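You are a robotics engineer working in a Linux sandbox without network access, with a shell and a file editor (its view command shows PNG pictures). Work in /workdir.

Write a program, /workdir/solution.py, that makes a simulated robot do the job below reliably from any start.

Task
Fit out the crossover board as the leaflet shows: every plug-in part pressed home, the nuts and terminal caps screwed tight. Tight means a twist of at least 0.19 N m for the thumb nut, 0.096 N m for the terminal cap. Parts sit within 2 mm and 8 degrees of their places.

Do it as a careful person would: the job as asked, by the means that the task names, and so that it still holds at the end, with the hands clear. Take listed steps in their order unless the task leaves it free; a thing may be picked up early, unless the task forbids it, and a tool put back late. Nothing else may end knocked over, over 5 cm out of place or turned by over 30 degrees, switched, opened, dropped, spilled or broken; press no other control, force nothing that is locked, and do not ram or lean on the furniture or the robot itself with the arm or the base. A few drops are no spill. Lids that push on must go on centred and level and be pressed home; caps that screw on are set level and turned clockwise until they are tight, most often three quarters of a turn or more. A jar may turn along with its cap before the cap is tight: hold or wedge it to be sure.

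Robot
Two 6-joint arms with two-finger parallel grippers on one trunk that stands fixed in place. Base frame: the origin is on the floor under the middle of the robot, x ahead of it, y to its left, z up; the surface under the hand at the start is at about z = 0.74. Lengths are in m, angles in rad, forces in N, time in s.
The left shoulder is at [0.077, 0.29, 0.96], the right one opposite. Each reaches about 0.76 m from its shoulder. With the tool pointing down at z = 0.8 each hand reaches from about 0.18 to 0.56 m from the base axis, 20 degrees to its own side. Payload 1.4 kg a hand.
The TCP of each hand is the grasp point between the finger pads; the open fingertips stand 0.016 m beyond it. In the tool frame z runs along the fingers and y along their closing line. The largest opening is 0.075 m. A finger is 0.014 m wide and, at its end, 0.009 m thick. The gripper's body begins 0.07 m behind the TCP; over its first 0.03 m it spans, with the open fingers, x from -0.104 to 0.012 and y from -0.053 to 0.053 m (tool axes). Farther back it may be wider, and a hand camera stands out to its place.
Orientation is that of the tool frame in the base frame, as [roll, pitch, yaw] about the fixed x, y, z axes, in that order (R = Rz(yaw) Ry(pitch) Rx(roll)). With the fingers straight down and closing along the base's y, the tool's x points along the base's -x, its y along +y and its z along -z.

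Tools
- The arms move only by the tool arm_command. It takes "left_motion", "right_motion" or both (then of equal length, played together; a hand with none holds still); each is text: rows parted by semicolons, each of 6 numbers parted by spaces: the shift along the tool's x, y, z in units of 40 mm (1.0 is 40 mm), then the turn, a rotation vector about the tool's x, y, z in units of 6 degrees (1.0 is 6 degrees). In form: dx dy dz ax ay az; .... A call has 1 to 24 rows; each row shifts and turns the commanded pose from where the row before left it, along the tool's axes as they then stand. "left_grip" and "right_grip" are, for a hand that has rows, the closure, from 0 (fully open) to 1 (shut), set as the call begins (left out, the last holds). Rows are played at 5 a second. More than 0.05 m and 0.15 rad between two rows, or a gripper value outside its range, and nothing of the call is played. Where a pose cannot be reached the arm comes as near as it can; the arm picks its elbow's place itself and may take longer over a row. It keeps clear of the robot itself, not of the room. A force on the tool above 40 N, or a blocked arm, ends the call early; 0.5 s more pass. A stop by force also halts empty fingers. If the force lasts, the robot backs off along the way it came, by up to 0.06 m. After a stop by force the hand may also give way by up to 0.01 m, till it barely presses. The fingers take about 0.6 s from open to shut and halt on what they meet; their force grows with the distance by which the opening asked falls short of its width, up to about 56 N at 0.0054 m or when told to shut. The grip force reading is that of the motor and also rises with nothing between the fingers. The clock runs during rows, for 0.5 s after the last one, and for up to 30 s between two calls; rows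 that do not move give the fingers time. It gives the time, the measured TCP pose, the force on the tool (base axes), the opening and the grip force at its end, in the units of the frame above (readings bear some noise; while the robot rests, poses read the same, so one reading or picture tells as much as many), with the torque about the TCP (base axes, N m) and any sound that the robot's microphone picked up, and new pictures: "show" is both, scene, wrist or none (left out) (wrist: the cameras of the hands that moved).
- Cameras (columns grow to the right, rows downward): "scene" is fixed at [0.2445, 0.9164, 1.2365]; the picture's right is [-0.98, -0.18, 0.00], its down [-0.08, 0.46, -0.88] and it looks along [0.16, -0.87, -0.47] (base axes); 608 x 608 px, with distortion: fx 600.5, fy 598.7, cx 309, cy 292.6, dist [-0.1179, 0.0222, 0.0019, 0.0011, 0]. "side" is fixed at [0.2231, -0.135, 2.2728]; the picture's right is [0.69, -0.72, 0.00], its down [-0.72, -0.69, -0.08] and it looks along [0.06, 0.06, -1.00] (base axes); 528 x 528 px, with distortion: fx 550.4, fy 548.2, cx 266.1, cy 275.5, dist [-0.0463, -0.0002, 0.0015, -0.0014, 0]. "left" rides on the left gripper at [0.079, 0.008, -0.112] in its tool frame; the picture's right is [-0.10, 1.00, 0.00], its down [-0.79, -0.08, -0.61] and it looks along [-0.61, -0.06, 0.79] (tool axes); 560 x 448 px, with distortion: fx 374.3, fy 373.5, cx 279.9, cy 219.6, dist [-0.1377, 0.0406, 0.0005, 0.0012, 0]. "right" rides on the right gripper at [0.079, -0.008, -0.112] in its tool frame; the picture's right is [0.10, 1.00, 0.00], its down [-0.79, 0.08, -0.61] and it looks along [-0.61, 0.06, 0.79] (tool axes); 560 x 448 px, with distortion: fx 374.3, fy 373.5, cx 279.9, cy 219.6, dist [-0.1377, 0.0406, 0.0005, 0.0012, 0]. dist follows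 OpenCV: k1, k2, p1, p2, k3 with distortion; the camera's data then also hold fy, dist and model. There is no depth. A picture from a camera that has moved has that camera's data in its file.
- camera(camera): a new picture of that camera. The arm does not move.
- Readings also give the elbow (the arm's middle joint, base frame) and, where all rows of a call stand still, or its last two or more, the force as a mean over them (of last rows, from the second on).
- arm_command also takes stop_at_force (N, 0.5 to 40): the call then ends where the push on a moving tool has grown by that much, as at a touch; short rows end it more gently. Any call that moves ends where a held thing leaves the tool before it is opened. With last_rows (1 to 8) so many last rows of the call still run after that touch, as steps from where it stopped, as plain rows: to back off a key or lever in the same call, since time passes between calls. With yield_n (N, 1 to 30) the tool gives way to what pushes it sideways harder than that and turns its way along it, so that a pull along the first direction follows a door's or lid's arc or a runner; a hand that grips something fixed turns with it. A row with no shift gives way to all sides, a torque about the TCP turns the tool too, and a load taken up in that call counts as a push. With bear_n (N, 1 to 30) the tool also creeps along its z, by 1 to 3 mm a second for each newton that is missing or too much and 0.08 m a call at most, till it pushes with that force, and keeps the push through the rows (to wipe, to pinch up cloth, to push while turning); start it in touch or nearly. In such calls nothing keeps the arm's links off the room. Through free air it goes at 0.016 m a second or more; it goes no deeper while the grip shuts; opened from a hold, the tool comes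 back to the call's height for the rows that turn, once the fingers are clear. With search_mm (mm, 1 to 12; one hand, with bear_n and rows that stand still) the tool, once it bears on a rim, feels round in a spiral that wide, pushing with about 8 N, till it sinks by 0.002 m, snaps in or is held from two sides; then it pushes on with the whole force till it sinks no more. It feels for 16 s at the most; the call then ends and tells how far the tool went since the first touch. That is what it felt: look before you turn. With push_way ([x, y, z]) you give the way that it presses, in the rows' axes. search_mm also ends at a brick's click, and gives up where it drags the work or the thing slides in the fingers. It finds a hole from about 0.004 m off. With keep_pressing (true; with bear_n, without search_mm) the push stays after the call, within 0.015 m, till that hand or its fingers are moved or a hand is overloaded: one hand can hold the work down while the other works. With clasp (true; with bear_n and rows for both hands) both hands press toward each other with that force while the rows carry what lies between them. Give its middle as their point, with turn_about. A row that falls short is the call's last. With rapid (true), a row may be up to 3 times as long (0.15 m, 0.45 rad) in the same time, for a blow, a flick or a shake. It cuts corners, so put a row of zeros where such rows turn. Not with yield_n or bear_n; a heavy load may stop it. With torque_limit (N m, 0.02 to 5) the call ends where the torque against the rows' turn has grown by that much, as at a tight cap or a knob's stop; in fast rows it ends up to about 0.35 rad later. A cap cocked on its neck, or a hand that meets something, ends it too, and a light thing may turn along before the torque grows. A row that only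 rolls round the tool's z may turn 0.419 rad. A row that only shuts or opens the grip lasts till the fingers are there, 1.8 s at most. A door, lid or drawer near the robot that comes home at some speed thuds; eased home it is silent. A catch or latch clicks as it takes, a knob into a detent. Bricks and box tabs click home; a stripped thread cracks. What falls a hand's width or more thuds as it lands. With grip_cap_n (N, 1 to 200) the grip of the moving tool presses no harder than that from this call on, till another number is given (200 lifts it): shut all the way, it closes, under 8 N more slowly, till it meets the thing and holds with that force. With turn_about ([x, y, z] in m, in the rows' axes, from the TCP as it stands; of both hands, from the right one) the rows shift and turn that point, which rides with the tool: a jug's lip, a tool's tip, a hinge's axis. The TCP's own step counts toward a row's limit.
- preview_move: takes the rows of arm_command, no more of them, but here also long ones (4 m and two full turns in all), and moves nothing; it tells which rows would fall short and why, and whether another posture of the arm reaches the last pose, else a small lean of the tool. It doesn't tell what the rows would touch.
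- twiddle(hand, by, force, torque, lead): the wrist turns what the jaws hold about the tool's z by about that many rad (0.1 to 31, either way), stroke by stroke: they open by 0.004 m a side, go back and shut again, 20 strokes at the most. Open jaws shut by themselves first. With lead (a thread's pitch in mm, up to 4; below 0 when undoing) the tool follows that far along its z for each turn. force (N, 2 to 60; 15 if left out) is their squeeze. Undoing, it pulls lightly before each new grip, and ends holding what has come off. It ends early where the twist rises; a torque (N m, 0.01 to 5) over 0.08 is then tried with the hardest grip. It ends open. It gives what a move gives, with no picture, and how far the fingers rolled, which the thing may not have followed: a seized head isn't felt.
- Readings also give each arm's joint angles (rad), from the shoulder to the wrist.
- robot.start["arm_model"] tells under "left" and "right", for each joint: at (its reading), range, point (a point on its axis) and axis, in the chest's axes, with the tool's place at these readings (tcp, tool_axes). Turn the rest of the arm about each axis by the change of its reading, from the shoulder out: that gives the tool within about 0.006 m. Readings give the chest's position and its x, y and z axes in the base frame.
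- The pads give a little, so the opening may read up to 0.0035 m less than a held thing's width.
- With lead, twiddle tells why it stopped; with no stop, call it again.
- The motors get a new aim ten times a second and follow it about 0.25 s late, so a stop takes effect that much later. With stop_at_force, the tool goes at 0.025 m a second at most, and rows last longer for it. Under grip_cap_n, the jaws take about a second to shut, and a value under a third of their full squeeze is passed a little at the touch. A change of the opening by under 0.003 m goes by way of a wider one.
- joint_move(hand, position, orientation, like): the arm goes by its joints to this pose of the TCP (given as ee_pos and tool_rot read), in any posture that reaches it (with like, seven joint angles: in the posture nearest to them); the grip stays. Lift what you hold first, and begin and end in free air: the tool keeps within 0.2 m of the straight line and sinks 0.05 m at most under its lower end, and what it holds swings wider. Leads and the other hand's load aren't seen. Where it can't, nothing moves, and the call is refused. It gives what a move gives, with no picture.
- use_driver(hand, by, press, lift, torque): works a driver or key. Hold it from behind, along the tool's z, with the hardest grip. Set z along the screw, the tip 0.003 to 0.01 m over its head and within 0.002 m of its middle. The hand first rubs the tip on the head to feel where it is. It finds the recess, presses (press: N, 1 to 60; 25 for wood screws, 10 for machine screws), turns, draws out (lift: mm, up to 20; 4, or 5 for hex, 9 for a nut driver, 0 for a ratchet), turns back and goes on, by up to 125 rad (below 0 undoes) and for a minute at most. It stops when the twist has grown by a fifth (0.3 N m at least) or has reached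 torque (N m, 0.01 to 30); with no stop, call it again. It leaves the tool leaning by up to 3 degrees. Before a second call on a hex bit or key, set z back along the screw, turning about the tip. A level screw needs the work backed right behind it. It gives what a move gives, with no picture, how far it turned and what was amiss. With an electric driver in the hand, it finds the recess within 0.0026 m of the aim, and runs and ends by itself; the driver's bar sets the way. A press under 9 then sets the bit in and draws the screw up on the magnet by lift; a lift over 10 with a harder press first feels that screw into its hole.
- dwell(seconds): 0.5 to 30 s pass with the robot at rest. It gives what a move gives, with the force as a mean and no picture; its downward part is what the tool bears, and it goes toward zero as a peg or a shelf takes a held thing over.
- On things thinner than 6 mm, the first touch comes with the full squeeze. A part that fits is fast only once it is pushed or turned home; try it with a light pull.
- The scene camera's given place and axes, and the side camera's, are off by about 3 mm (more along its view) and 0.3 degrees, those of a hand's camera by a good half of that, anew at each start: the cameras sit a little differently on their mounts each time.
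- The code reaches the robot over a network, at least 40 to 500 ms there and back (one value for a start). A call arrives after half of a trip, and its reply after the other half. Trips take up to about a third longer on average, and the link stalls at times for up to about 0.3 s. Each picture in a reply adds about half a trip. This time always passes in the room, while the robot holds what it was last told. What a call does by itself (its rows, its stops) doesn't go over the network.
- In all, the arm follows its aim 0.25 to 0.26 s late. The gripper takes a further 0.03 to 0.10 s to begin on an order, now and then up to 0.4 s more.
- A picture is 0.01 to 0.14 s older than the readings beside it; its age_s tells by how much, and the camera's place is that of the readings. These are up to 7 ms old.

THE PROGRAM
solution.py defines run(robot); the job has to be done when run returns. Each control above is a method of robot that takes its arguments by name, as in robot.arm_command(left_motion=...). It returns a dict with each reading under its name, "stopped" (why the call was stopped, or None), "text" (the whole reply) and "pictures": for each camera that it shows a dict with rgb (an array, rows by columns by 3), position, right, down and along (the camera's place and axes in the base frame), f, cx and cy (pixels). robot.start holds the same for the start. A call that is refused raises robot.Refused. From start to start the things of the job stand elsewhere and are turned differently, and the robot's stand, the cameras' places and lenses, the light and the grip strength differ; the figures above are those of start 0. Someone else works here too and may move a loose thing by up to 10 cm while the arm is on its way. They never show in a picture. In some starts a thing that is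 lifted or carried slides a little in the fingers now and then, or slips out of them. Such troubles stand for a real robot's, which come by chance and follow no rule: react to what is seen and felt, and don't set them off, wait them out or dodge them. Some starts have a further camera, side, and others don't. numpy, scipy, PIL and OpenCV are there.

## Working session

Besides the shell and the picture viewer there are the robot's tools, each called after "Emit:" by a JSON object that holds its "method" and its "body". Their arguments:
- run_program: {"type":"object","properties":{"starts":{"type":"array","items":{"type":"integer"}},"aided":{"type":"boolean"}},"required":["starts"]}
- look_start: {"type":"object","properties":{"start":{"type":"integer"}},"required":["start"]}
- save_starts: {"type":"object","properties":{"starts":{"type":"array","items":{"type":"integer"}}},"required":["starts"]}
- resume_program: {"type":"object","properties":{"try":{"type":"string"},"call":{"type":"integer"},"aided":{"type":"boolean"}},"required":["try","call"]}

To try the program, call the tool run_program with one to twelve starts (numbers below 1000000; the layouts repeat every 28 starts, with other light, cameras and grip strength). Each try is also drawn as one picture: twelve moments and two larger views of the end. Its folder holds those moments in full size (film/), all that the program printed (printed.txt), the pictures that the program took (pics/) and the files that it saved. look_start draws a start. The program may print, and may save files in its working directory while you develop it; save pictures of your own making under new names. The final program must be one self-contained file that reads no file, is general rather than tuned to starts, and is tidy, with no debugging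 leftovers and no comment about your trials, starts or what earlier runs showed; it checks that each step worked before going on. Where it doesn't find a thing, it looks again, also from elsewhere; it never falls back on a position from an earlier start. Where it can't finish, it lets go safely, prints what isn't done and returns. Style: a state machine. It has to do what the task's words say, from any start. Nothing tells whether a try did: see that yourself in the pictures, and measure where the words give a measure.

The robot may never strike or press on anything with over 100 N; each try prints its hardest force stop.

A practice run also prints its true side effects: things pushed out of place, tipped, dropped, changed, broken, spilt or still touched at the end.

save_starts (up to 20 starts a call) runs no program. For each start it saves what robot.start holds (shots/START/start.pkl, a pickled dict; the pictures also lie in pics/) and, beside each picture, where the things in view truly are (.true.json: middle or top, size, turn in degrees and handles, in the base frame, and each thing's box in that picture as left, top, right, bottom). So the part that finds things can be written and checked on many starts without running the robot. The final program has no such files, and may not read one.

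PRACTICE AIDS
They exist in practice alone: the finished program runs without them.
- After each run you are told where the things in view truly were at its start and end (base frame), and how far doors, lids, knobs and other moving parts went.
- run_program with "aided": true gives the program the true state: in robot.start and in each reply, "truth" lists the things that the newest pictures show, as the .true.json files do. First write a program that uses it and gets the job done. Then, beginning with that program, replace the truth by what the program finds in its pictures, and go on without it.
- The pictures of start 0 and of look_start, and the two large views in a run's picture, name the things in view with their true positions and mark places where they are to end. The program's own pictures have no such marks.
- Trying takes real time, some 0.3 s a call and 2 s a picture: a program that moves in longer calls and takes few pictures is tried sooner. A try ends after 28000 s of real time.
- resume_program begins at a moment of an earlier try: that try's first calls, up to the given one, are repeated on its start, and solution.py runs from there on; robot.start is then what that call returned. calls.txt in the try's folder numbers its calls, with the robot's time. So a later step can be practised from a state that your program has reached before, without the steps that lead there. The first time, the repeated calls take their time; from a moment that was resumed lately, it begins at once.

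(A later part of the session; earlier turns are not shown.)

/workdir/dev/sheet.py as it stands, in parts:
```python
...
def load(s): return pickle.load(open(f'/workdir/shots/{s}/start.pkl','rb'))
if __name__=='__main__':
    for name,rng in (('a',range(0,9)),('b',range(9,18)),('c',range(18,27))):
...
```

View /workdir/dev/t.png

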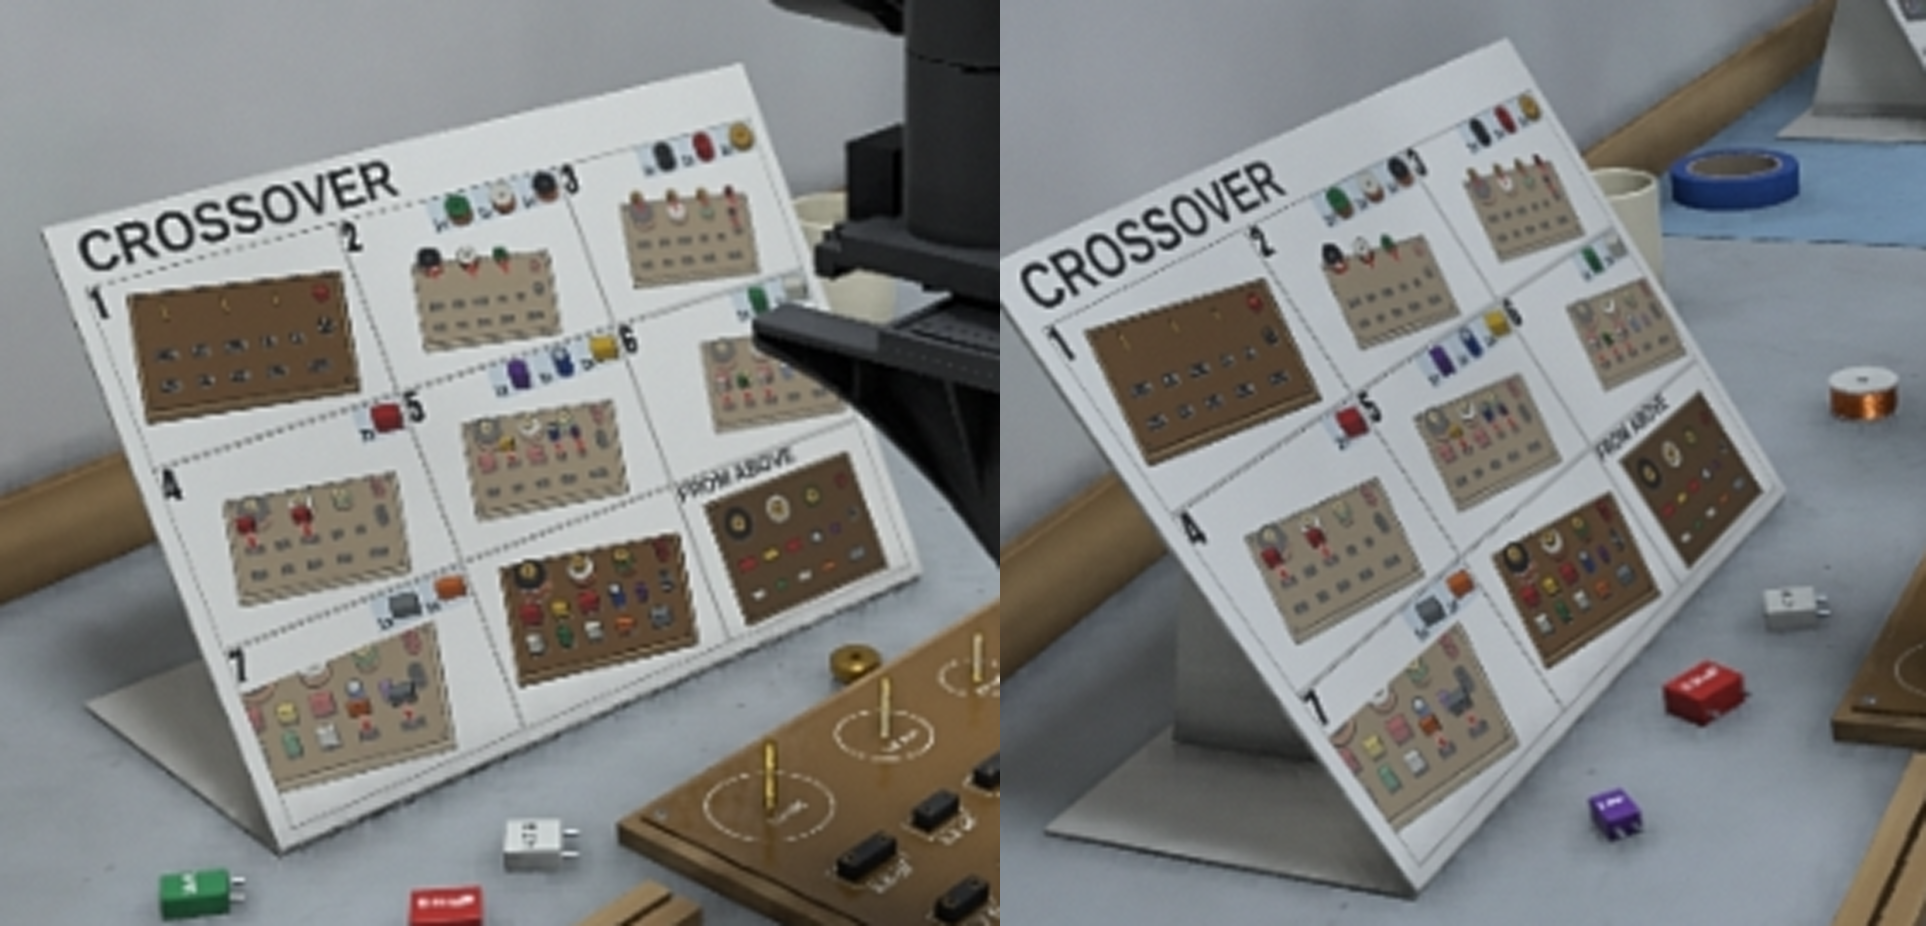

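```bash
cd /workdir; cat > dev/base0.py <<'E'
import numpy as np, time, pickle
from scipy.spatial.transform import Rotation as Rot
def pose(r,h):
    return np.array(r[h+'_ee_pos']), Rot.from_euler('xyz',r[h+'_tool_rot']).as_matrix()
DOWN=np.diag([-1.,1,-1])
def orient(yaw=0,tilt=0):
    return Rot.from_euler('z',yaw,degrees=True).as_matrix()@Rot.from_euler('y',-tilt,degrees=True).as_matrix()@DOWN
def rows(p0,R0,p1,R1,step=0.03,ang=0.12,hold=0):
    rv=Rot.from_matrix(R0.T@R1).as_rotvec()
    n=int(max(1,np.ceil(np.linalg.norm(p1-p0)/step),np.ceil(np.linalg.norm(rv)/ang)))
    out=[];R=R0
    for i in range(n):
        d=R.T@(p1-p0)/n
        out.append(np.r_[d/0.04,np.degrees(rv/n)/6]); R=R@Rot.from_rotvec(rv/n).as_matrix()
    out+= [np.zeros(6)]*hold
    return out
def txt(rs): return ';'.join(' '.join(f'{v:.5f}' for v in r) for r in rs)
class H:
    def __init__(s,robot,h):
        s.robot=robot;s.h=h;s.p,s.R=pose(robot.start,h);s.r=robot.start
    def go(s,p,R,step=0.03,ang=0.12,hold=0,grip=None,**kw):
        p=np.array(p,float);rs=rows(s.p,s.R,p,R,step,ang,hold)
        while rs:
            a={s.h+'_motion':txt(rs[:24])};rs=rs[24:]
            if grip is not None:a[s.h+'_grip']=grip
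            t=time.time();s.r=s.robot.arm_command(**a,**kw)
        s.p,s.R=p,R
        q,Q=pose(s.r,s.h)
        print(s.h,'cmd',np.round(p,4),'err mm',np.round((q-p)*1e3,1),'deg',np.round(np.degrees(Rot.from_matrix(Q@R.T).as_rotvec()),2),'F',s.r[s.h+'_wrist_force'],'w',s.r[s.h+'_grip_width'],'q',s.r[s.h+'_joint angles'],s.r['stopped'],'t',s.r['clock'],'real %.1f'%(time.time()-t))
        return s.r
E
cat dev/base0.py > solution.py; cat >> solution.py <<'E'
def run(robot):
    print(robot.start.get('truth'))
    print([m for m in dir(robot) if not m.startswith('_')])
    L=H(robot,'left');R=H(robot,'right')
    for i in range(3): r=L.go(L.p,L.R)
    print(r['text'])
    R.go([0.3,-0.35,0.98],orient())
    log=[]
    def snap(h):
        t=time.time();r=robot.camera(camera=h.h);log.append(r);print('pic',time.time()-t,r['clock'] if 'clock' in r else list(r))
    L.go([0.45,0.1,0.95],orient(0,35));snap(L)
    print(log[-1]['text'])
    L.go([0.56,0.08,0.88],orient(0,15));snap(L)
    L.go([0.56,-0.0,0.88],orient(-20,15));snap(L)
    for y in (0.1,0.0,-0.06):
        L.go([0.42,y,0.83],orient(-15,0));snap(L)
        L.go([0.39,y,0.80],orient(-15,0));snap(L)
        L.go([0.42,y,0.85],orient(-15,0))
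    L.go([0.40,0.33,0.85],orient(0,0));snap(L)
    L.go([0.40,0.33,0.79],orient(0,0));snap(L)
    L.go([0.40,0.33,0.79],orient(0,0),grip=1,hold=4);snap(L)
    L.go([0.31,0.17,0.85],orient(0,0),grip=0)
    L.go([0.30,0.17,0.79],orient(0,0),grip=0);snap(L)
    L.go([0.30,0.17,0.9],orient(0,0),grip=0)
    print(robot.preview_move(left_motion='0 0 1 0 0 0; 0 -30 0 0 0 0'))
    pickle.dump(log,open('log.pkl','wb'))
E
```

```text
(no output)
```

Emit:
{"method": "run_program", "body": {"starts": [0], "aided": true}}

```text
start 0: the program ran to its end; ended at 32 s after 36 calls; force stops 0; side effects: none; picture: runs/004_start0/film.png
truly, at the start (base frame, m): large coil middle [0.317, -0.516, 0.753], turned -157.0 degrees; medium coil middle [0.599, -0.279, 0.751], turned -36.0 degrees; small coil middle [0.274, 0.015, 0.749], turned 57.0 degrees; film capacitor middle [0.568, 0.109, 0.748], turned -114.0 degrees; box capacitor middle [0.404, 0.336, 0.746], turned 35.0 degrees; film capacitor middle [0.309, 0.472, 0.748], turned -93.0 degrees; can capacitor middle [0.298, 0.167, 0.751], turned 23.0 degrees; cement resistor middle [0.555, 0.01, 0.746], turned 111.0 degrees; power resistor middle [0.485, 0.428, 0.746], turned 67.0 degrees; cement resistor middle [0.286, 0.251, 0.746], turned -66.0 degrees; tweeter fuse middle [0.496, 0.342, 0.745], turned -126.0 degrees; link plug middle [0.573, 0.217, 0.746], turned 45.0 degrees; load plug middle [0.354, 0.142, 0.764], turned -105.0 degrees; thumb nut middle [0.522, -0.435, 0.746], turned 71.0 degrees; thumb nut middle [0.33, -0.271, 0.746], turned -98.0 degrees; thumb nut middle [0.457, -0.222, 0.746], turned 87.0 degrees
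truly, at the end (base frame, m): large coil middle [0.317, -0.516, 0.753], turned -157.0 degrees; medium coil middle [0.599, -0.279, 0.751], turned -36.0 degrees; small coil middle [0.274, 0.015, 0.749], turned 57.0 degrees; film capacitor middle [0.568, 0.109, 0.748], turned -114.0 degrees; box capacitor middle [0.404, 0.336, 0.746], turned 35.0 degrees; film capacitor middle [0.309, 0.472, 0.748], turned -93.0 degrees; can capacitor middle [0.298, 0.167, 0.751], turned 23.0 degrees; cement resistor middle [0.555, 0.01, 0.746], turned 111.0 degrees; power resistor middle [0.485, 0.428, 0.746], turned 67.0 degrees; cement resistor middle [0.286, 0.251, 0.746], turned -66.0 degrees; tweeter fuse middle [0.496, 0.342, 0.745], turned -126.0 degrees; link plug middle [0.573, 0.217, 0.746], turned 45.0 degrees; load plug middle [0.354, 0.142, 0.764], turned -105.0 degrees; thumb nut middle [0.522, -0.435, 0.746], turned 71.0 degrees; thumb nut middle [0.33, -0.271, 0.746], turned -98.0 degrees; thumb nut middle [0.457, -0.222, 0.746], turned 87.0 degrees
 'left hand would fall short': 'row 2 (row 2: joint 4 at its end (1 is at the shoulder); short by 0.905 m and 0.0 rad; no clear posture reaches the last pose from here)', 'truth': [{'name': 'large coil', 'centre': [0.317, -0.516, 0.753], 'size': [0.056, 0.056, 0.026], 'yaw': -157.0, 'tilt': 0, 'foot_top_z': [0.74, 0.766]}, {'name': 'medium coil', 'centre': [0.599, -0.279, 0.751], 'size': [0.044, 0.044, 0.022], 'yaw': -36.0, 'tilt': 0, 'foot_top_z': [0.74, 0.762]}, {'name': 'small coil', 'centre': [0.274, 0.015, 0.749], 'size': [0.034, 0.034, 0.018], 'yaw': 57.0, 'tilt': 0, 'foot_top_z': [0.74, 0.758]}, {'name': 'film capacitor', 'centre': [0.568, 0.109, 0.748], 'size': [0.031, 0.016, 0.033], 'yaw': -114.0, 'tilt': 90, 'foot_top_z':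 [0.74, 0.756]}, {'name': 'box capacitor', 'centre': [0.404, 0.336, 0.746], 'size': [0.026, 0.013, 0.028], 'yaw': 35.0, 'tilt': 90, 'foot_top_z': [0.74, 0.753]}, {'name': 'film capacitor', 'centre': [0.309, 0.472, 0.748], 'size': [0.031, 0.016, 0.033], 'yaw': -93.0, 'tilt': 90, 'foot_top_z': [0.74, 0.756]}, {'name': 'can capacitor', 'centre': [0.298, 0.167, 0.751], 'size': [0.022, 0.022, 0.04], 'yaw': 23.0, 'tilt': 90, 'foot_top_z': [0.74, 0.762]}, {'name': 'cement resistor', 'centre': [0.555, 0.01, 0.746], 'size': [0.026, 0.012, 0.034], 'yaw': 111.0, 'tilt': 90, 'foot_top_z': [0.74, 0.752]}, {'name': 'power resistor', 'centre': [0.485, 0.428, 0.746], 'size': [0.02, 0.012, 0.038], 'yaw': 67.0, 'tilt': 90, 'foot_top_z': [0.74, 0.752]}, {'name': 'cement resistor', 'centre': [0.286, 0.251, 0.746], 'size': [0.026, 0.012, 0.034], 'yaw': -66.0, 'tilt': 90, 'foot_top_z': [0.74, 0.752]}, {'name': 'tweeter fuse', 'centre': [0.496, 0.342, 0.745], 'size': [0.029, 0.01, 0.028], 'yaw': -126.0, 'tilt': 90, 'foot_top_z': [0.74, 0.75]}, {'name': 'link plug', 'centre': [0.573, 0.217, 0.746], 'size': [0.016, 0.012, 0.03], 'yaw': 45.0, 'tilt': 90, 'foot_top_z': [0.74, 0.752]}, {'name': 'load plug', 'centre': [0.354, 0.142, 0.764], 'size': [0.036, 0.018, 0.03], 'yaw': -105.0, 'tilt': 0, 'foot_top_z': [0.749, 0.779]}, {'name': 'thumb nut', 'centre': [0.522, -0.435, 0.746], 'size': [0.026, 0.026, 0.013], 'yaw': 71.0, 'tilt': 0, 'foot_top_z': [0.74, 0.753]}, {'name': 'thumb nut', 'centre': [0.33, -0.271, 0.746], 'size': [0.026, 0.026, 0.013], 'yaw': -98.0, 'tilt': 0, 'foot_top_z': [0.74, 0.753]}, {'name': 'thumb nut', 'centre': [0.457, -0.222, 0.746], 'size': [0.026, 0.026, 0.013], 'yaw': 87.0, 'tilt': 0, 'foot_top_z': [0.74, 0.753]}], 'pictures': {}}
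```

```bash
cd /workdir; ls runs/004_start0 runs/004_start0/pics | head -60; cut -c1-330 runs/004_start0/printed.txt | head -80; head -5 runs/004_start0/calls.txt | cut -c1-200
```

```text
runs/004_start0:
calls.txt
film
film.png
log.pkl
pics
printed.txt
solution.py

runs/004_start0/pics:
000_left.json
000_left.png
000_right.json
000_right.png
000_scene.json
000_scene.png
000_side.json
000_side.png
007_left.json
007_left.png
009_left.json
009_left.png
011_left.json
011_left.png
013_left.json
013_left.png
016_left.json
016_left.png
019_left.json
019_left.png
021_left.json
021_left.png
025_left.json
025_left.png
027_left.json
027_left.png
031_left.json
031_left.png
033_left.json
033_left.png
035_left.json
035_left.png
039_left.json
039_left.png
[{'name': 'large coil', 'centre': [0.317, -0.516, 0.753], 'size': [0.056, 0.056, 0.026], 'yaw': -157.0, 'tilt': 0, 'foot_top_z': [0.74, 0.766]}, {'name': 'medium coil', 'centre': [0.599, -0.279, 0.751], 'size': [0.044, 0.044, 0.022], 'yaw': -36.0, 'tilt': 0, 'foot_top_z': [0.74, 0.762]}, {'name': 'small coil', 'centre': [0.274, 
['Refused', 'start']
left cmd [0.3117 0.1208 0.9757] err mm [0.  0.1 0. ] deg [0.   0.   0.11] F [0.1, 0.1, -0.2] w 0.0749 q [0.546, 0.281, 0.0, 1.52, 1.339, 1.574, 0.545] None t 0.8 real 0.4
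left cmd [0.3117 0.1208 0.9757] err mm [0.  0.1 0. ] deg [0.   0.   0.11] F [0.1, 0.3, 0.0] w 0.0749 q [0.546, 0.281, 0.0, 1.52, 1.339, 1.574, 0.545] None t 1.6 real 0.3
left cmd [0.3117 0.1208 0.9757] err mm [0.  0.1 0. ] deg [0.   0.   0.11] F [-0.2, -0.4, -0.1] w 0.0749 q [0.546, 0.281, 0.0, 1.52, 1.339, 1.574, 0.545] None t 2.4 real 0.3
clock: 2.4
left_ee_pos: [0.3117, 0.1209, 0.9757]
left_tool_rot: [3.14, 0.003, 3.14]
left_wrist_force: [-0.2, -0.4, -0.1]
left_mean force: [0.3, -0.05, 0.05]
left_wrist_torque: [0.01, -0.02, 0.04]
left_grip_width: 0.0749
left_grasp_force: 0.0
left_joint angles: [0.546, 0.281, 0.0, 1.52, 1.339, 1.574, 0.545]
left_elbow: [0.1425, 0.252, 1.2136]
right_ee_pos: [0.3084, -0.1274, 0.9759]
right_tool_rot: [3.131, 0.003, -3.138]
right_wrist_force: [0.2, -0.7, 0.3]
right_mean force: [-0.41, -0.3, 0.16]
right_wrist_torque: [-0.01, -0.01, -0.01]
right_grip_width: 0.075
right_grasp_force: 0.1
right_joint angles: [0.531, 0.25, 0.0, 1.559, 1.325, 1.564, 0.527]
right_elbow: [0.1331, -0.2563, 1.2129]
left joints allow a turn about the tool's z of: [2.793, -1.571]
chest position: [0.0, 0.0001, 0.96]
chest axes: [[1.0, 0.0, 0.0], [0.0, 1.0, 0.0], [0.0, 0.0, 1.0]]
right cmd [ 0.3  -0.35  0.98] err mm [-1.1 -0.6 -1. ] deg [-0.21 -0.    0.21] F [-1.7, 0.8, -1.5] w 0.075 q [-0.175, 0.056, 0.0, 1.772, 1.312, 1.574, -0.178] None t 4.6 real 0.7
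left cmd [0.45 0.1  0.95] err mm [-0.1 -1.2  3.5] deg [-0.64 -0.01  0.16] F [-0.3, -0.8, -0.1] w 0.0749 q [0.543, 0.298, 0.0, 1.648, 0.651, 1.866, 0.466] None t 6.4 real 0.6
pic 1.1345624923706055 ['stopped', 'text', 'taken', 'truth', 'pictures']
taken
left cmd [0.56 0.08 0.88] err mm [-9.6  0.7  7.6] deg [-0.19 -3.11  0.15] F [-2.7, 1.8, 0.0] w 0.0749 q [0.428, 1.192, 0.0, 0.326, 1.332, 1.696, 0.412] None t 8.1 real 0.6
pic 0.6727457046508789 ['stopped', 'text', 'taken', 'truth', 'pictures']
left cmd [ 0.56 -0.    0.88] err mm [-18.7  82.7  -5.8] deg [ 1.05 -0.32 19.63] F [-0.8, 0.4, 0.1] w 0.0749 q [0.429, 1.225, 0.0, 0.311, 1.372, 1.695, 0.405] None t 9.1 real 0.4
pic 0.6056666374206543 ['stopped', 'text', 'taken', 'truth', 'pictures']
left cmd [0.42 0.1  0.83] err mm [-35.2  28.6   0. ] deg [-0.13 -2.3  18.99] F [3.2, -0.6, -0.7] w 0.0749 q [0.436, 0.597, 0.0, 1.649, 0.86, 1.592, 0.508] None t 11.0 real 0.7
pic 0.661048173904419 ['stopped', 'text', 'taken', 'truth', 'pictures']
left cmd [0.39 0.1  0.8 ] err mm [-32.8  19.8  -2.2] deg [-0.12 -2.24 19.22] F [4.0, -1.8, -1.1] w 0.0749 q [0.489, 0.588, 0.0, 1.812, 0.71, 1.592, 0.56] None t 12.2 real 0.4
pic 0.8116793632507324 ['stopped', 'text', 'taken', 'truth', 'pictures']
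left cmd [0.42 0.1  0.85] err mm [-39.8  29.1  -4.6] deg [ 0.16 -1.75 19.22] F [-3.0, 1.3, -0.7] w 0.0749 q [0.44, 0.567, 0.0, 1.632, 0.918, 1.59, 0.513] None t 13.4 real 0.4
left cmd [0.42 0.   0.83] err mm [-3.7 36.1  2.3] deg [-0.59 -2.2  19.21] F [-5.1, 3.3, 0.0] w 0.0749 q [0.583, 0.878, 0.0, 1.15, 1.079, 1.588, 0.656] None t 14.8 real 0.5
pic 0.7783067226409912 ['stopped', 'text', 'taken', 'truth', 'pictures']
left cmd [0.39 0.   0.8 ] err mm [ 0.2 26.3 -2.6] deg [-0.12 -1.49 19.27] F [3.8, -4.1, -1.3] w 0.0749 q [0.632, 0.869, 0.0, 1.314, 0.937, 1.588, 0.707] None t 15.9 real 0.4
pic 0.7408144474029541 ['stopped', 'text', 'taken', 'truth', 'pictures']
left cmd [0.42 0.   0.85] err mm [-5.6 32.3  1.6] deg [-0.62 -1.96 19.21] F [-4.6, 3.4, -0.5] w 0.0749 q [0.592, 0.866, 0.0, 1.094, 1.148, 1.588, 0.665] None t 17.1 real 0.4
left cmd [ 0.42 -0.06  0.83] err mm [19.4 36.1  5.4] deg [-1.38 -2.59 19.19] F [-4.1, 3.6, -0.3] w 0.0749 q [0.654, 1.232, 0.0, 0.459, 1.401, 1.588, 0.726] None t 18.2 real 0.5
pic 0.9149725437164307 ['stopped', 'text', 'taken', 'truth', 'pictures']
left cmd [ 0.39 -0.06  0.8 ] err mm [19.6 28.  -0.6] deg [-0.36 -1.59 19.21] F [7.3, -5.5, -1.0] w 0.0749 q [0.702, 1.121, 0.0, 0.827, 1.173, 1.588, 0.773] None t 19.4 real 0.4
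pic 0.7021641731262207 ['stopped', 'text', 'taken', 'truth', 'pictures']
left cmd [ 0.42 -0.06  0.85] err mm [27.7 26.3  2.1] deg [-3.77 -4.8  19.34] F [-2.4, 1.8, -0.6] w 0.0749 q [0.658, 1.264, 0.0, 0.326, 1.445, 1.588, 0.733] None t 20.5 real 0.5
left cmd [0.4  0.33 0.85] err mm [-111.3    8.5   -2.6] deg [-0.3  -1.92 18.87] F [2.0, 0.7, -0.1] w 0.0749 q [-0.195, 0.127, 0.0, 2.239, 0.744, 1.566, 0.134] None t 23.9 real 1.1
pic 1.013679027557373 ['stopped', 'text', 'taken', 'truth', 'pictures']
left cmd [0.4  0.33 0.79] err mm [-107.9    9.6    0. ] deg [-0.29 -2.67 18.98] F [0.4, 0.2, 1.6] w 0.0749 q [-0.197, 0.278, 0.0, 2.337, 0.48, 1.566, 0.134] None t 25.0 real 0.4
pic 0.7116150856018066 ['stopped', 'text', 'taken', 'truth', 'pictures']
left cmd [0.4  0.33 0.79] err mm [-109.3    9.5   -1.4] deg [-0.23 -2.26 19.27] F [-0.4, -0.2, 0.6] w 0.0 q [-0.199, 0.284, 0.0, 2.337, 0.48, 1.566, 0.138] None t 27.1 real 0.7
pic 0.7620084285736084 ['stopped', 'text', 'taken', 'truth', 'pictures']
left cmd [0.31 0.17 0.85] err mm [-55.5 -11.7  -5.9] deg [-0.46 -1.6  19.33] F [-1.6, 1.3, -1.6] w 0.0752 q [0.501, 0.113, 0.0, 2.271, 0.731, 1.581, 0.838] None t 29.3 real 0.7
left cmd [0.3  0.17 0.79] err mm [-50.3 -15.9  -3.4] deg [-0.87 -1.96 19.15] F [-0.7, 0.5, 0.8] w 0.0752 q [0.524, 0.26, 0.0, 2.386, 0.461, 1.581, 0.859] None t 30.5 real 0.7
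pic 0.829866886138916 ['stopped', 'text', 'taken', 'truth', 'pictures']
left cmd [0.3  0.17 0.9 ] err mm [-57.8 -15.5  -6.9] deg [-0.38 -1.41 19.11] F [0.5, 1.2, -1.2] w 0.0752 q [0.538, -0.007, 0.0, 2.18, 0.946, 1.581, 0.871] None t 32.0 real 0.5
{'stopped': None, 'text': 'left hand would fall short: row 2 (row 2: joint 4 at its end (1 is at the shoulder); short by 0.905 m and 0.0 rad; no clear posture reaches the last pose from here)', 'left hand would fall short': 'row 2 (row 2: joint 4 at its end (1 is at the shoulder); short by 0.905 m and 0.0 rad; no clear posture r
1 0.8 s arm_command
2 1.6 s arm_command
3 2.4 s arm_command
4 4.6 s arm_command
5 6.4 s arm_command
```

View /workdir/runs/004_start0/film.png

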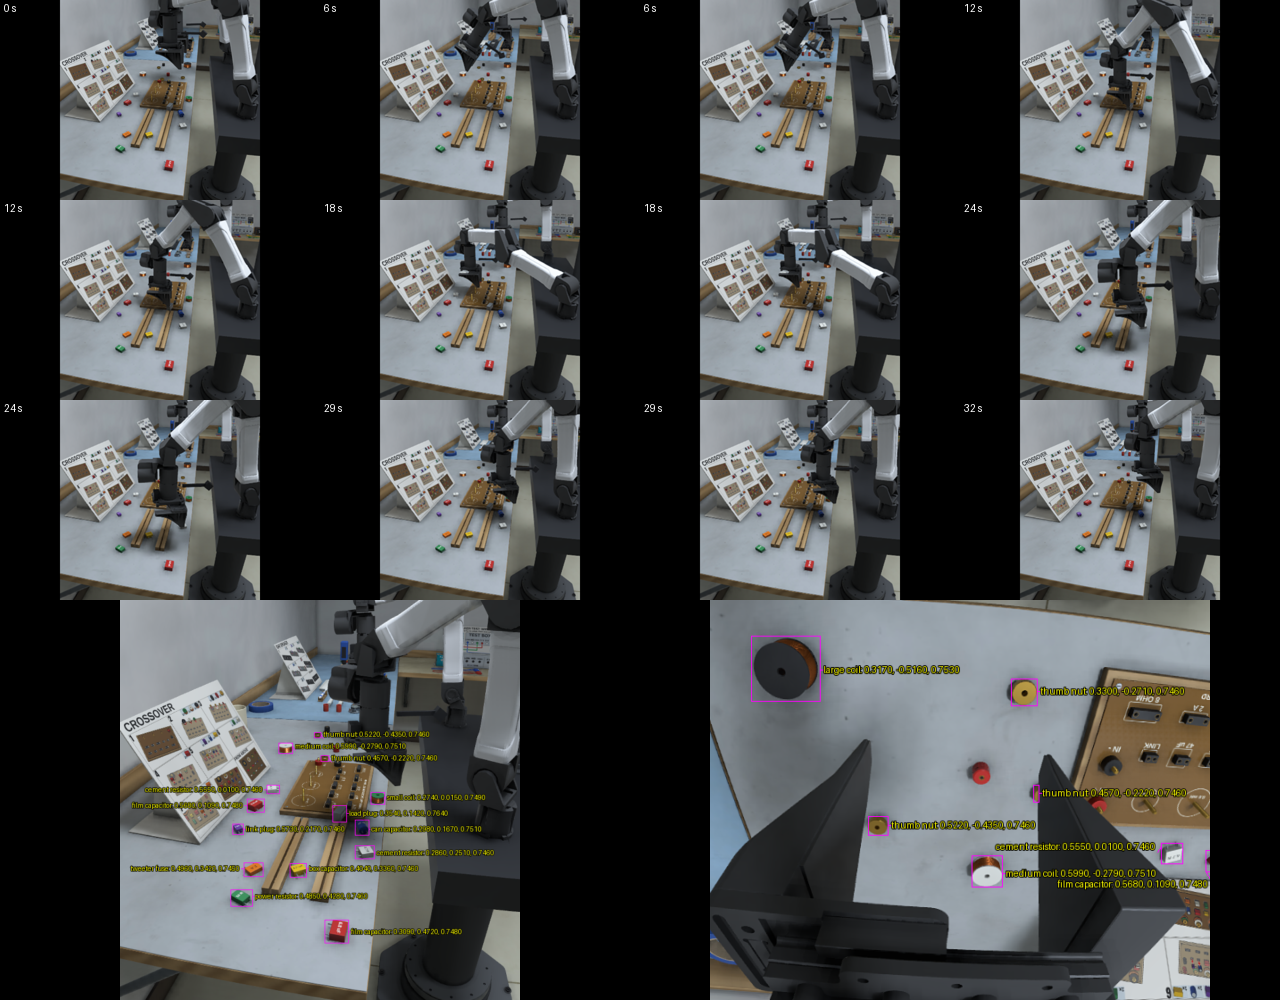

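```bash
cd /workdir; cat > dev/mont.py <<'E'
import sys,cv2,numpy as np
def mont(files,out,cols=3,scale=1.0,crop=None):
    ims=[]
    for f in files:
        im=cv2.imread(f) if isinstance(f,str) else f
        if crop: im=im[crop[1]:crop[3],crop[0]:crop[2]]
        if scale!=1: im=cv2.resize(im,None,fx=scale,fy=scale,interpolation=cv2.INTER_CUBIC if scale>1 else cv2.INTER_AREA)
        im=im.copy()
        if isinstance(f,str): cv2.putText(im,f.split('/')[-1][:-4],(3,14),0,0.5,(0,255,255),1)
        ims.append(im)
    h=max(i.shape[0] for i in ims);w=max(i.shape[1] for i in ims)
    rows=(len(ims)+cols-1)//cols
    o=np.zeros((rows*h,min(cols,len(ims))*w,3),np.uint8)
    for k,i in enumerate(ims): o[k//cols*h:k//cols*h+i.shape[0],k%cols*w:k%cols*w+i.shape[1]]=i
    cv2.imwrite(out,o)
if __name__=='__main__':
    import argparse
    a=argparse.ArgumentParser();a.add_argument('f',nargs='+');a.add_argument('-c',type=int,default=3);a.add_argument('-s',type=float,default=1);a.add_argument('-o',default='/workdir/dev/t.png');a.add_argument('--crop',type=int,nargs=4)
    a=a.parse_args();mont(a.f,a.o,a.c,a.s,a.crop)
E
cd runs/004_start0/pics; python3 /workdir/dev/mont.py 007_left.png 009_left.png 013_left.png 016_left.png 019_left.png 021_left.png 027_left.png 033_left.png 035_left.png
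```

```text
(no output)
```

View /workdir/dev/t.png

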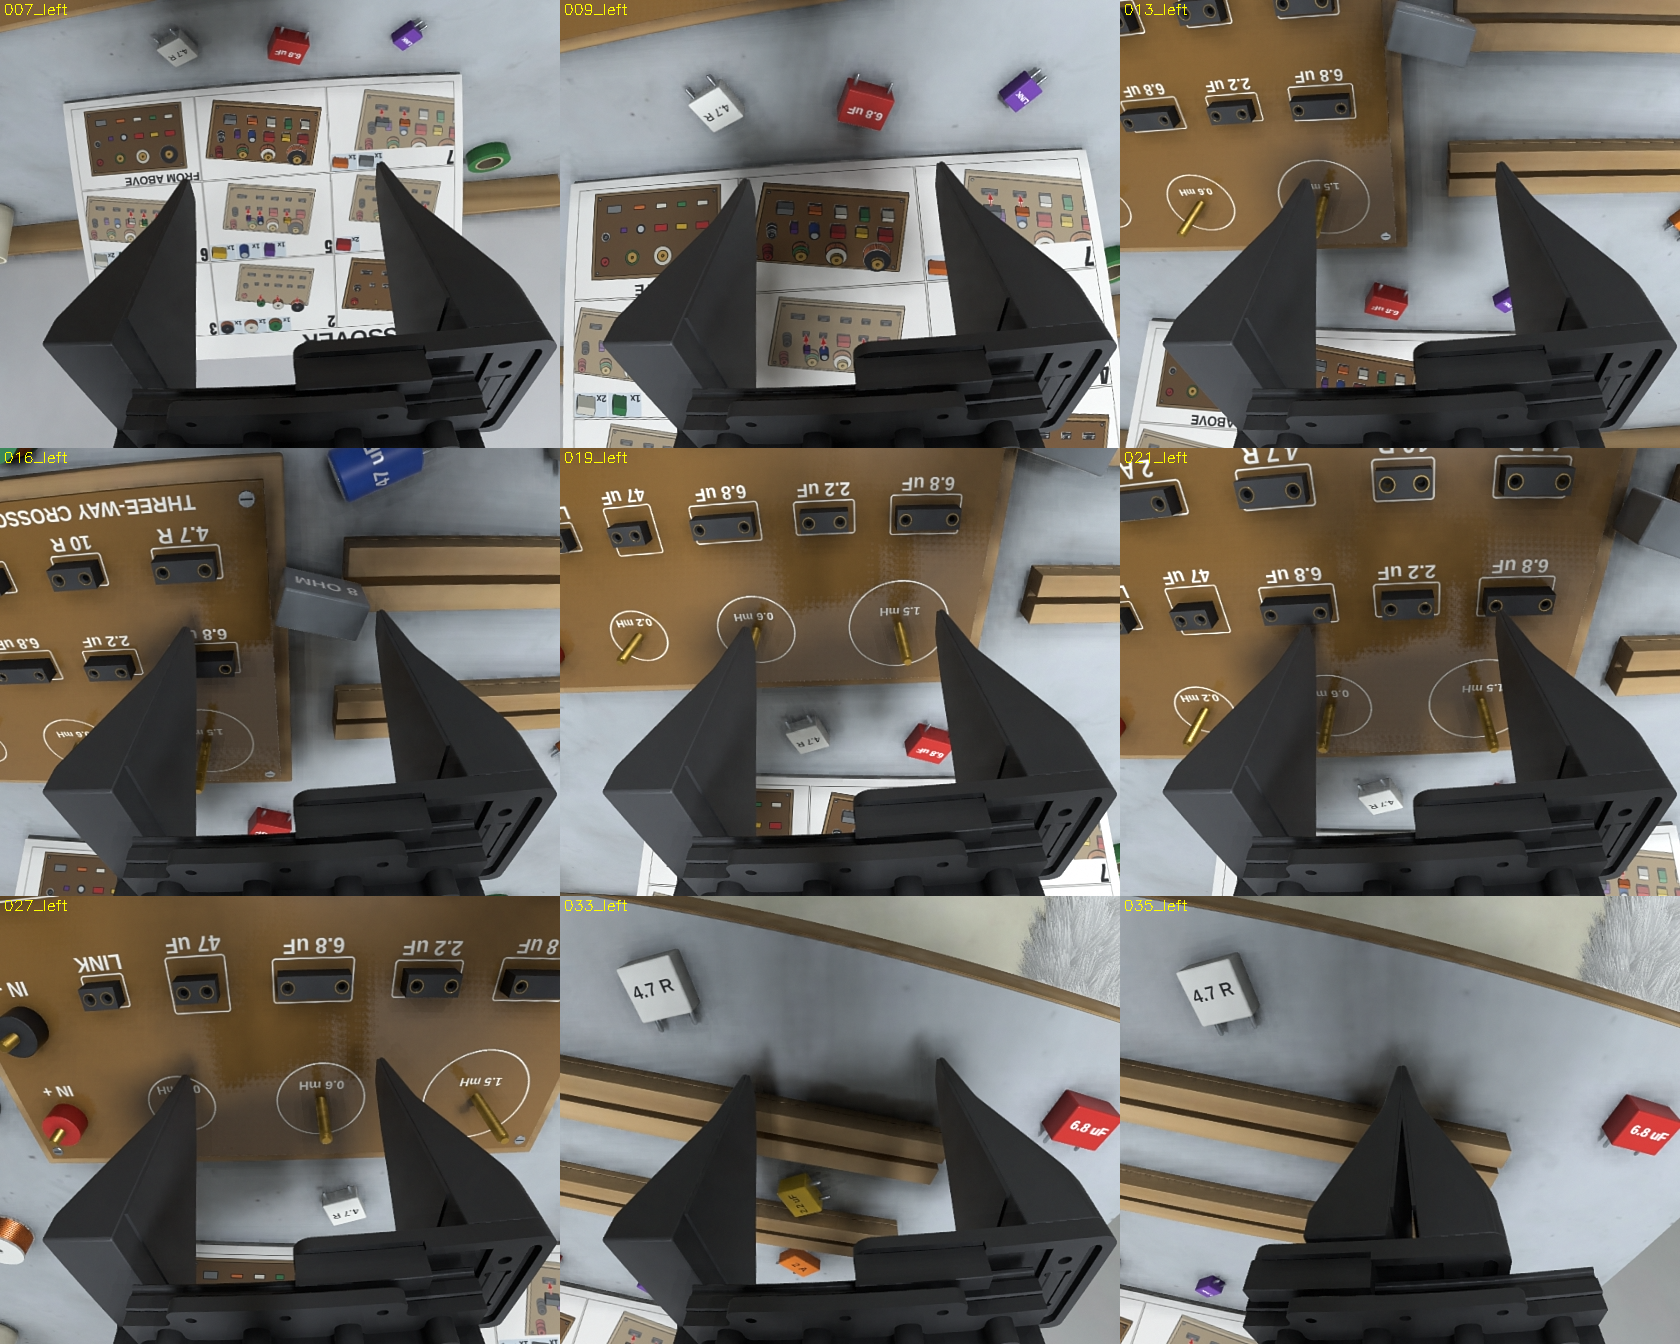

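```bash
cd /workdir/runs/004_start0/pics; python3 - <<'E'
import sys; sys.path.insert(0,'/workdir/dev')
from mont import mont
import cv2
a=cv2.imread('009_left.png')[150:400,10:460][::-1,::-1]
b=cv2.imread('039_left.png')
mont([cv2.resize(a,None,fx=3.6,fy=3.6,interpolation=cv2.INTER_CUBIC),cv2.resize(b[:300],None,fx=2.8,fy=2.8,interpolation=cv2.INTER_CUBIC)],'/workdir/dev/t.png',1)
E
```

```text
(no output)
```

View /workdir/dev/t.png

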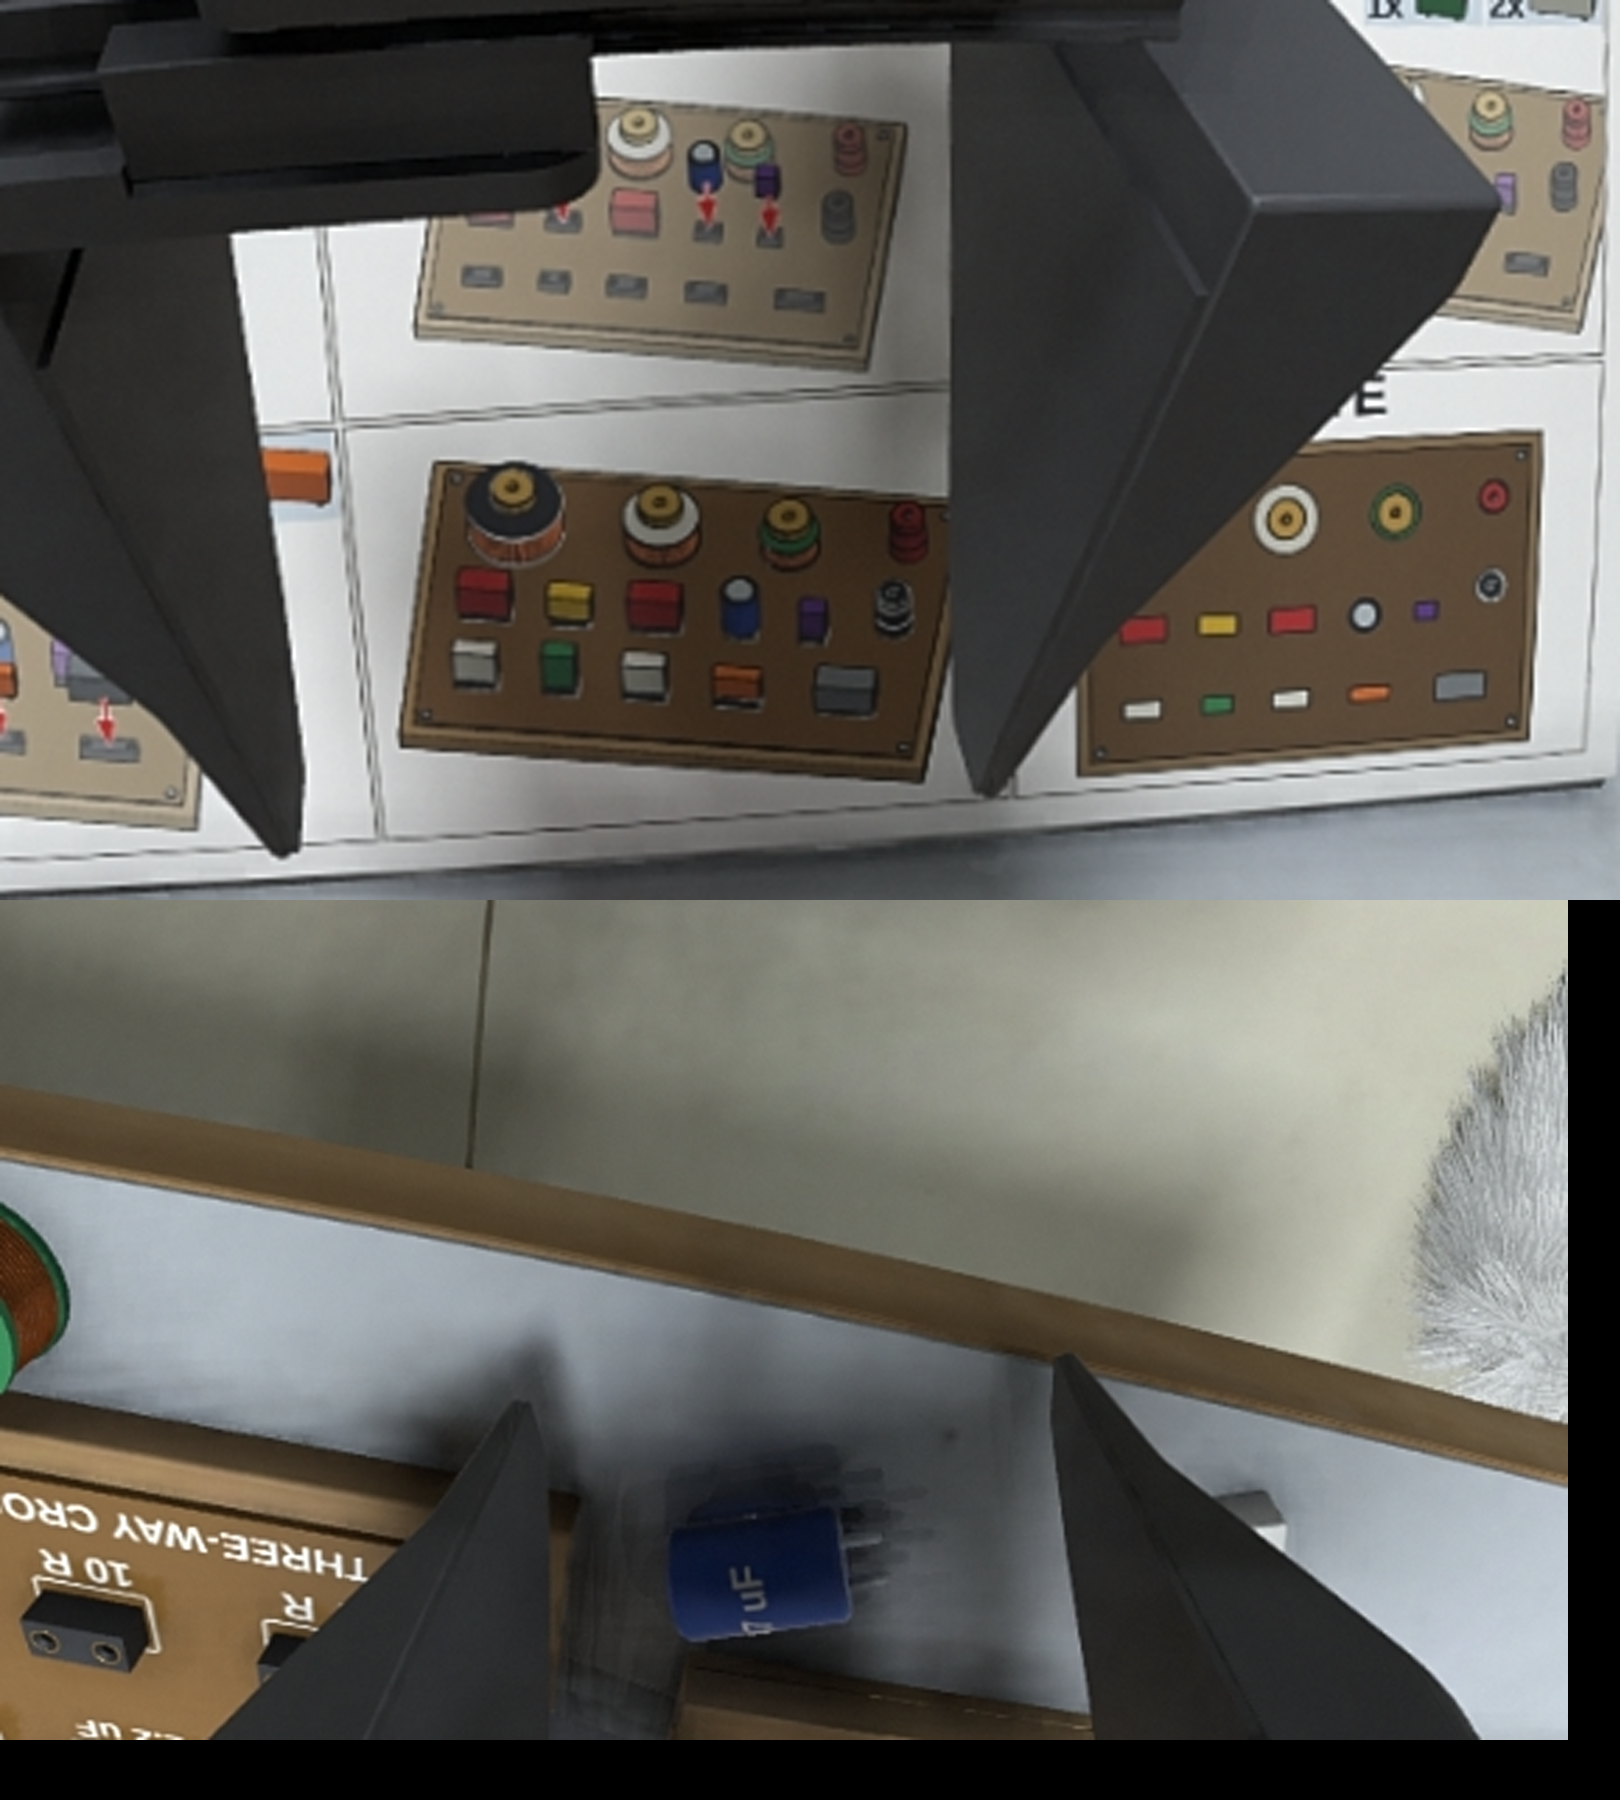

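```bash
cd /workdir; cat > dev/cam.py <<'E'
import numpy as np, cv2, pickle, json
def load(s): return pickle.load(open(f'/workdir/shots/{s}/start.pkl','rb'))
def camR(p): return np.array([p['right'],p['down'],p['along']],float)
def proj(p,X,R=None,C=None):
    R=camR(p) if R is None else R; C=np.array(p['position']) if C is None else C
    c=(np.asarray(X)-C)@R.T
    x=c[...,0]/c[...,2];y=c[...,1]/c[...,2]
    k1,k2,p1,p2,k3=p['dist'];r2=x*x+y*y
    g=1+k1*r2+k2*r2*r2
    u=p['f']*(x*g+2*p1*x*y+p2*(r2+2*x*x))+p['cx'];v=p['fy']*(y*g+p1*(r2+2*y*y)+2*p2*x*y)+p['cy']
    bad=(c[...,2]<=0.005)|(r2>1.5)
    return np.stack([np.where(bad,-1e3,u),np.where(bad,-1e3,v)],-1)
def ortho(p,x0,x1,y0,y1,z,res,R=None,C=None):
    xs=np.arange(x1,x0,-res);ys=np.arange(y1,y0,-res)
    X=np.stack(np.broadcast_arrays(xs[:,None],ys[None,:],z),-1)
    uv=proj(p,X,R,C).astype(np.float32)
    return cv2.remap(p['rgb'],uv[...,0],uv[...,1],cv2.INTER_CUBIC)
def loadpic(f):
    p=json.load(open(f[:-4]+'.json'));p['rgb']=cv2.imread(f)[...,::-1].copy();return p
E
python3 - <<'E'
import sys; sys.path.insert(0,'/workdir/dev')
from cam import *
from mont import mont
ims=[]
for s in range(28):
    im=ortho(load(s)['pictures']['side'],0.12,0.85,-0.65,0.75,0.75,0.0025)[...,::-1].copy()
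    cv2.putText(im,str(s),(3,20),0,0.7,(0,255,255),2);ims.append(im)
mont(ims[:15],'/workdir/dev/t.png',3);mont(ims[15:],'/workdir/dev/t2.png',3)
E
```

```text
(no output)
```

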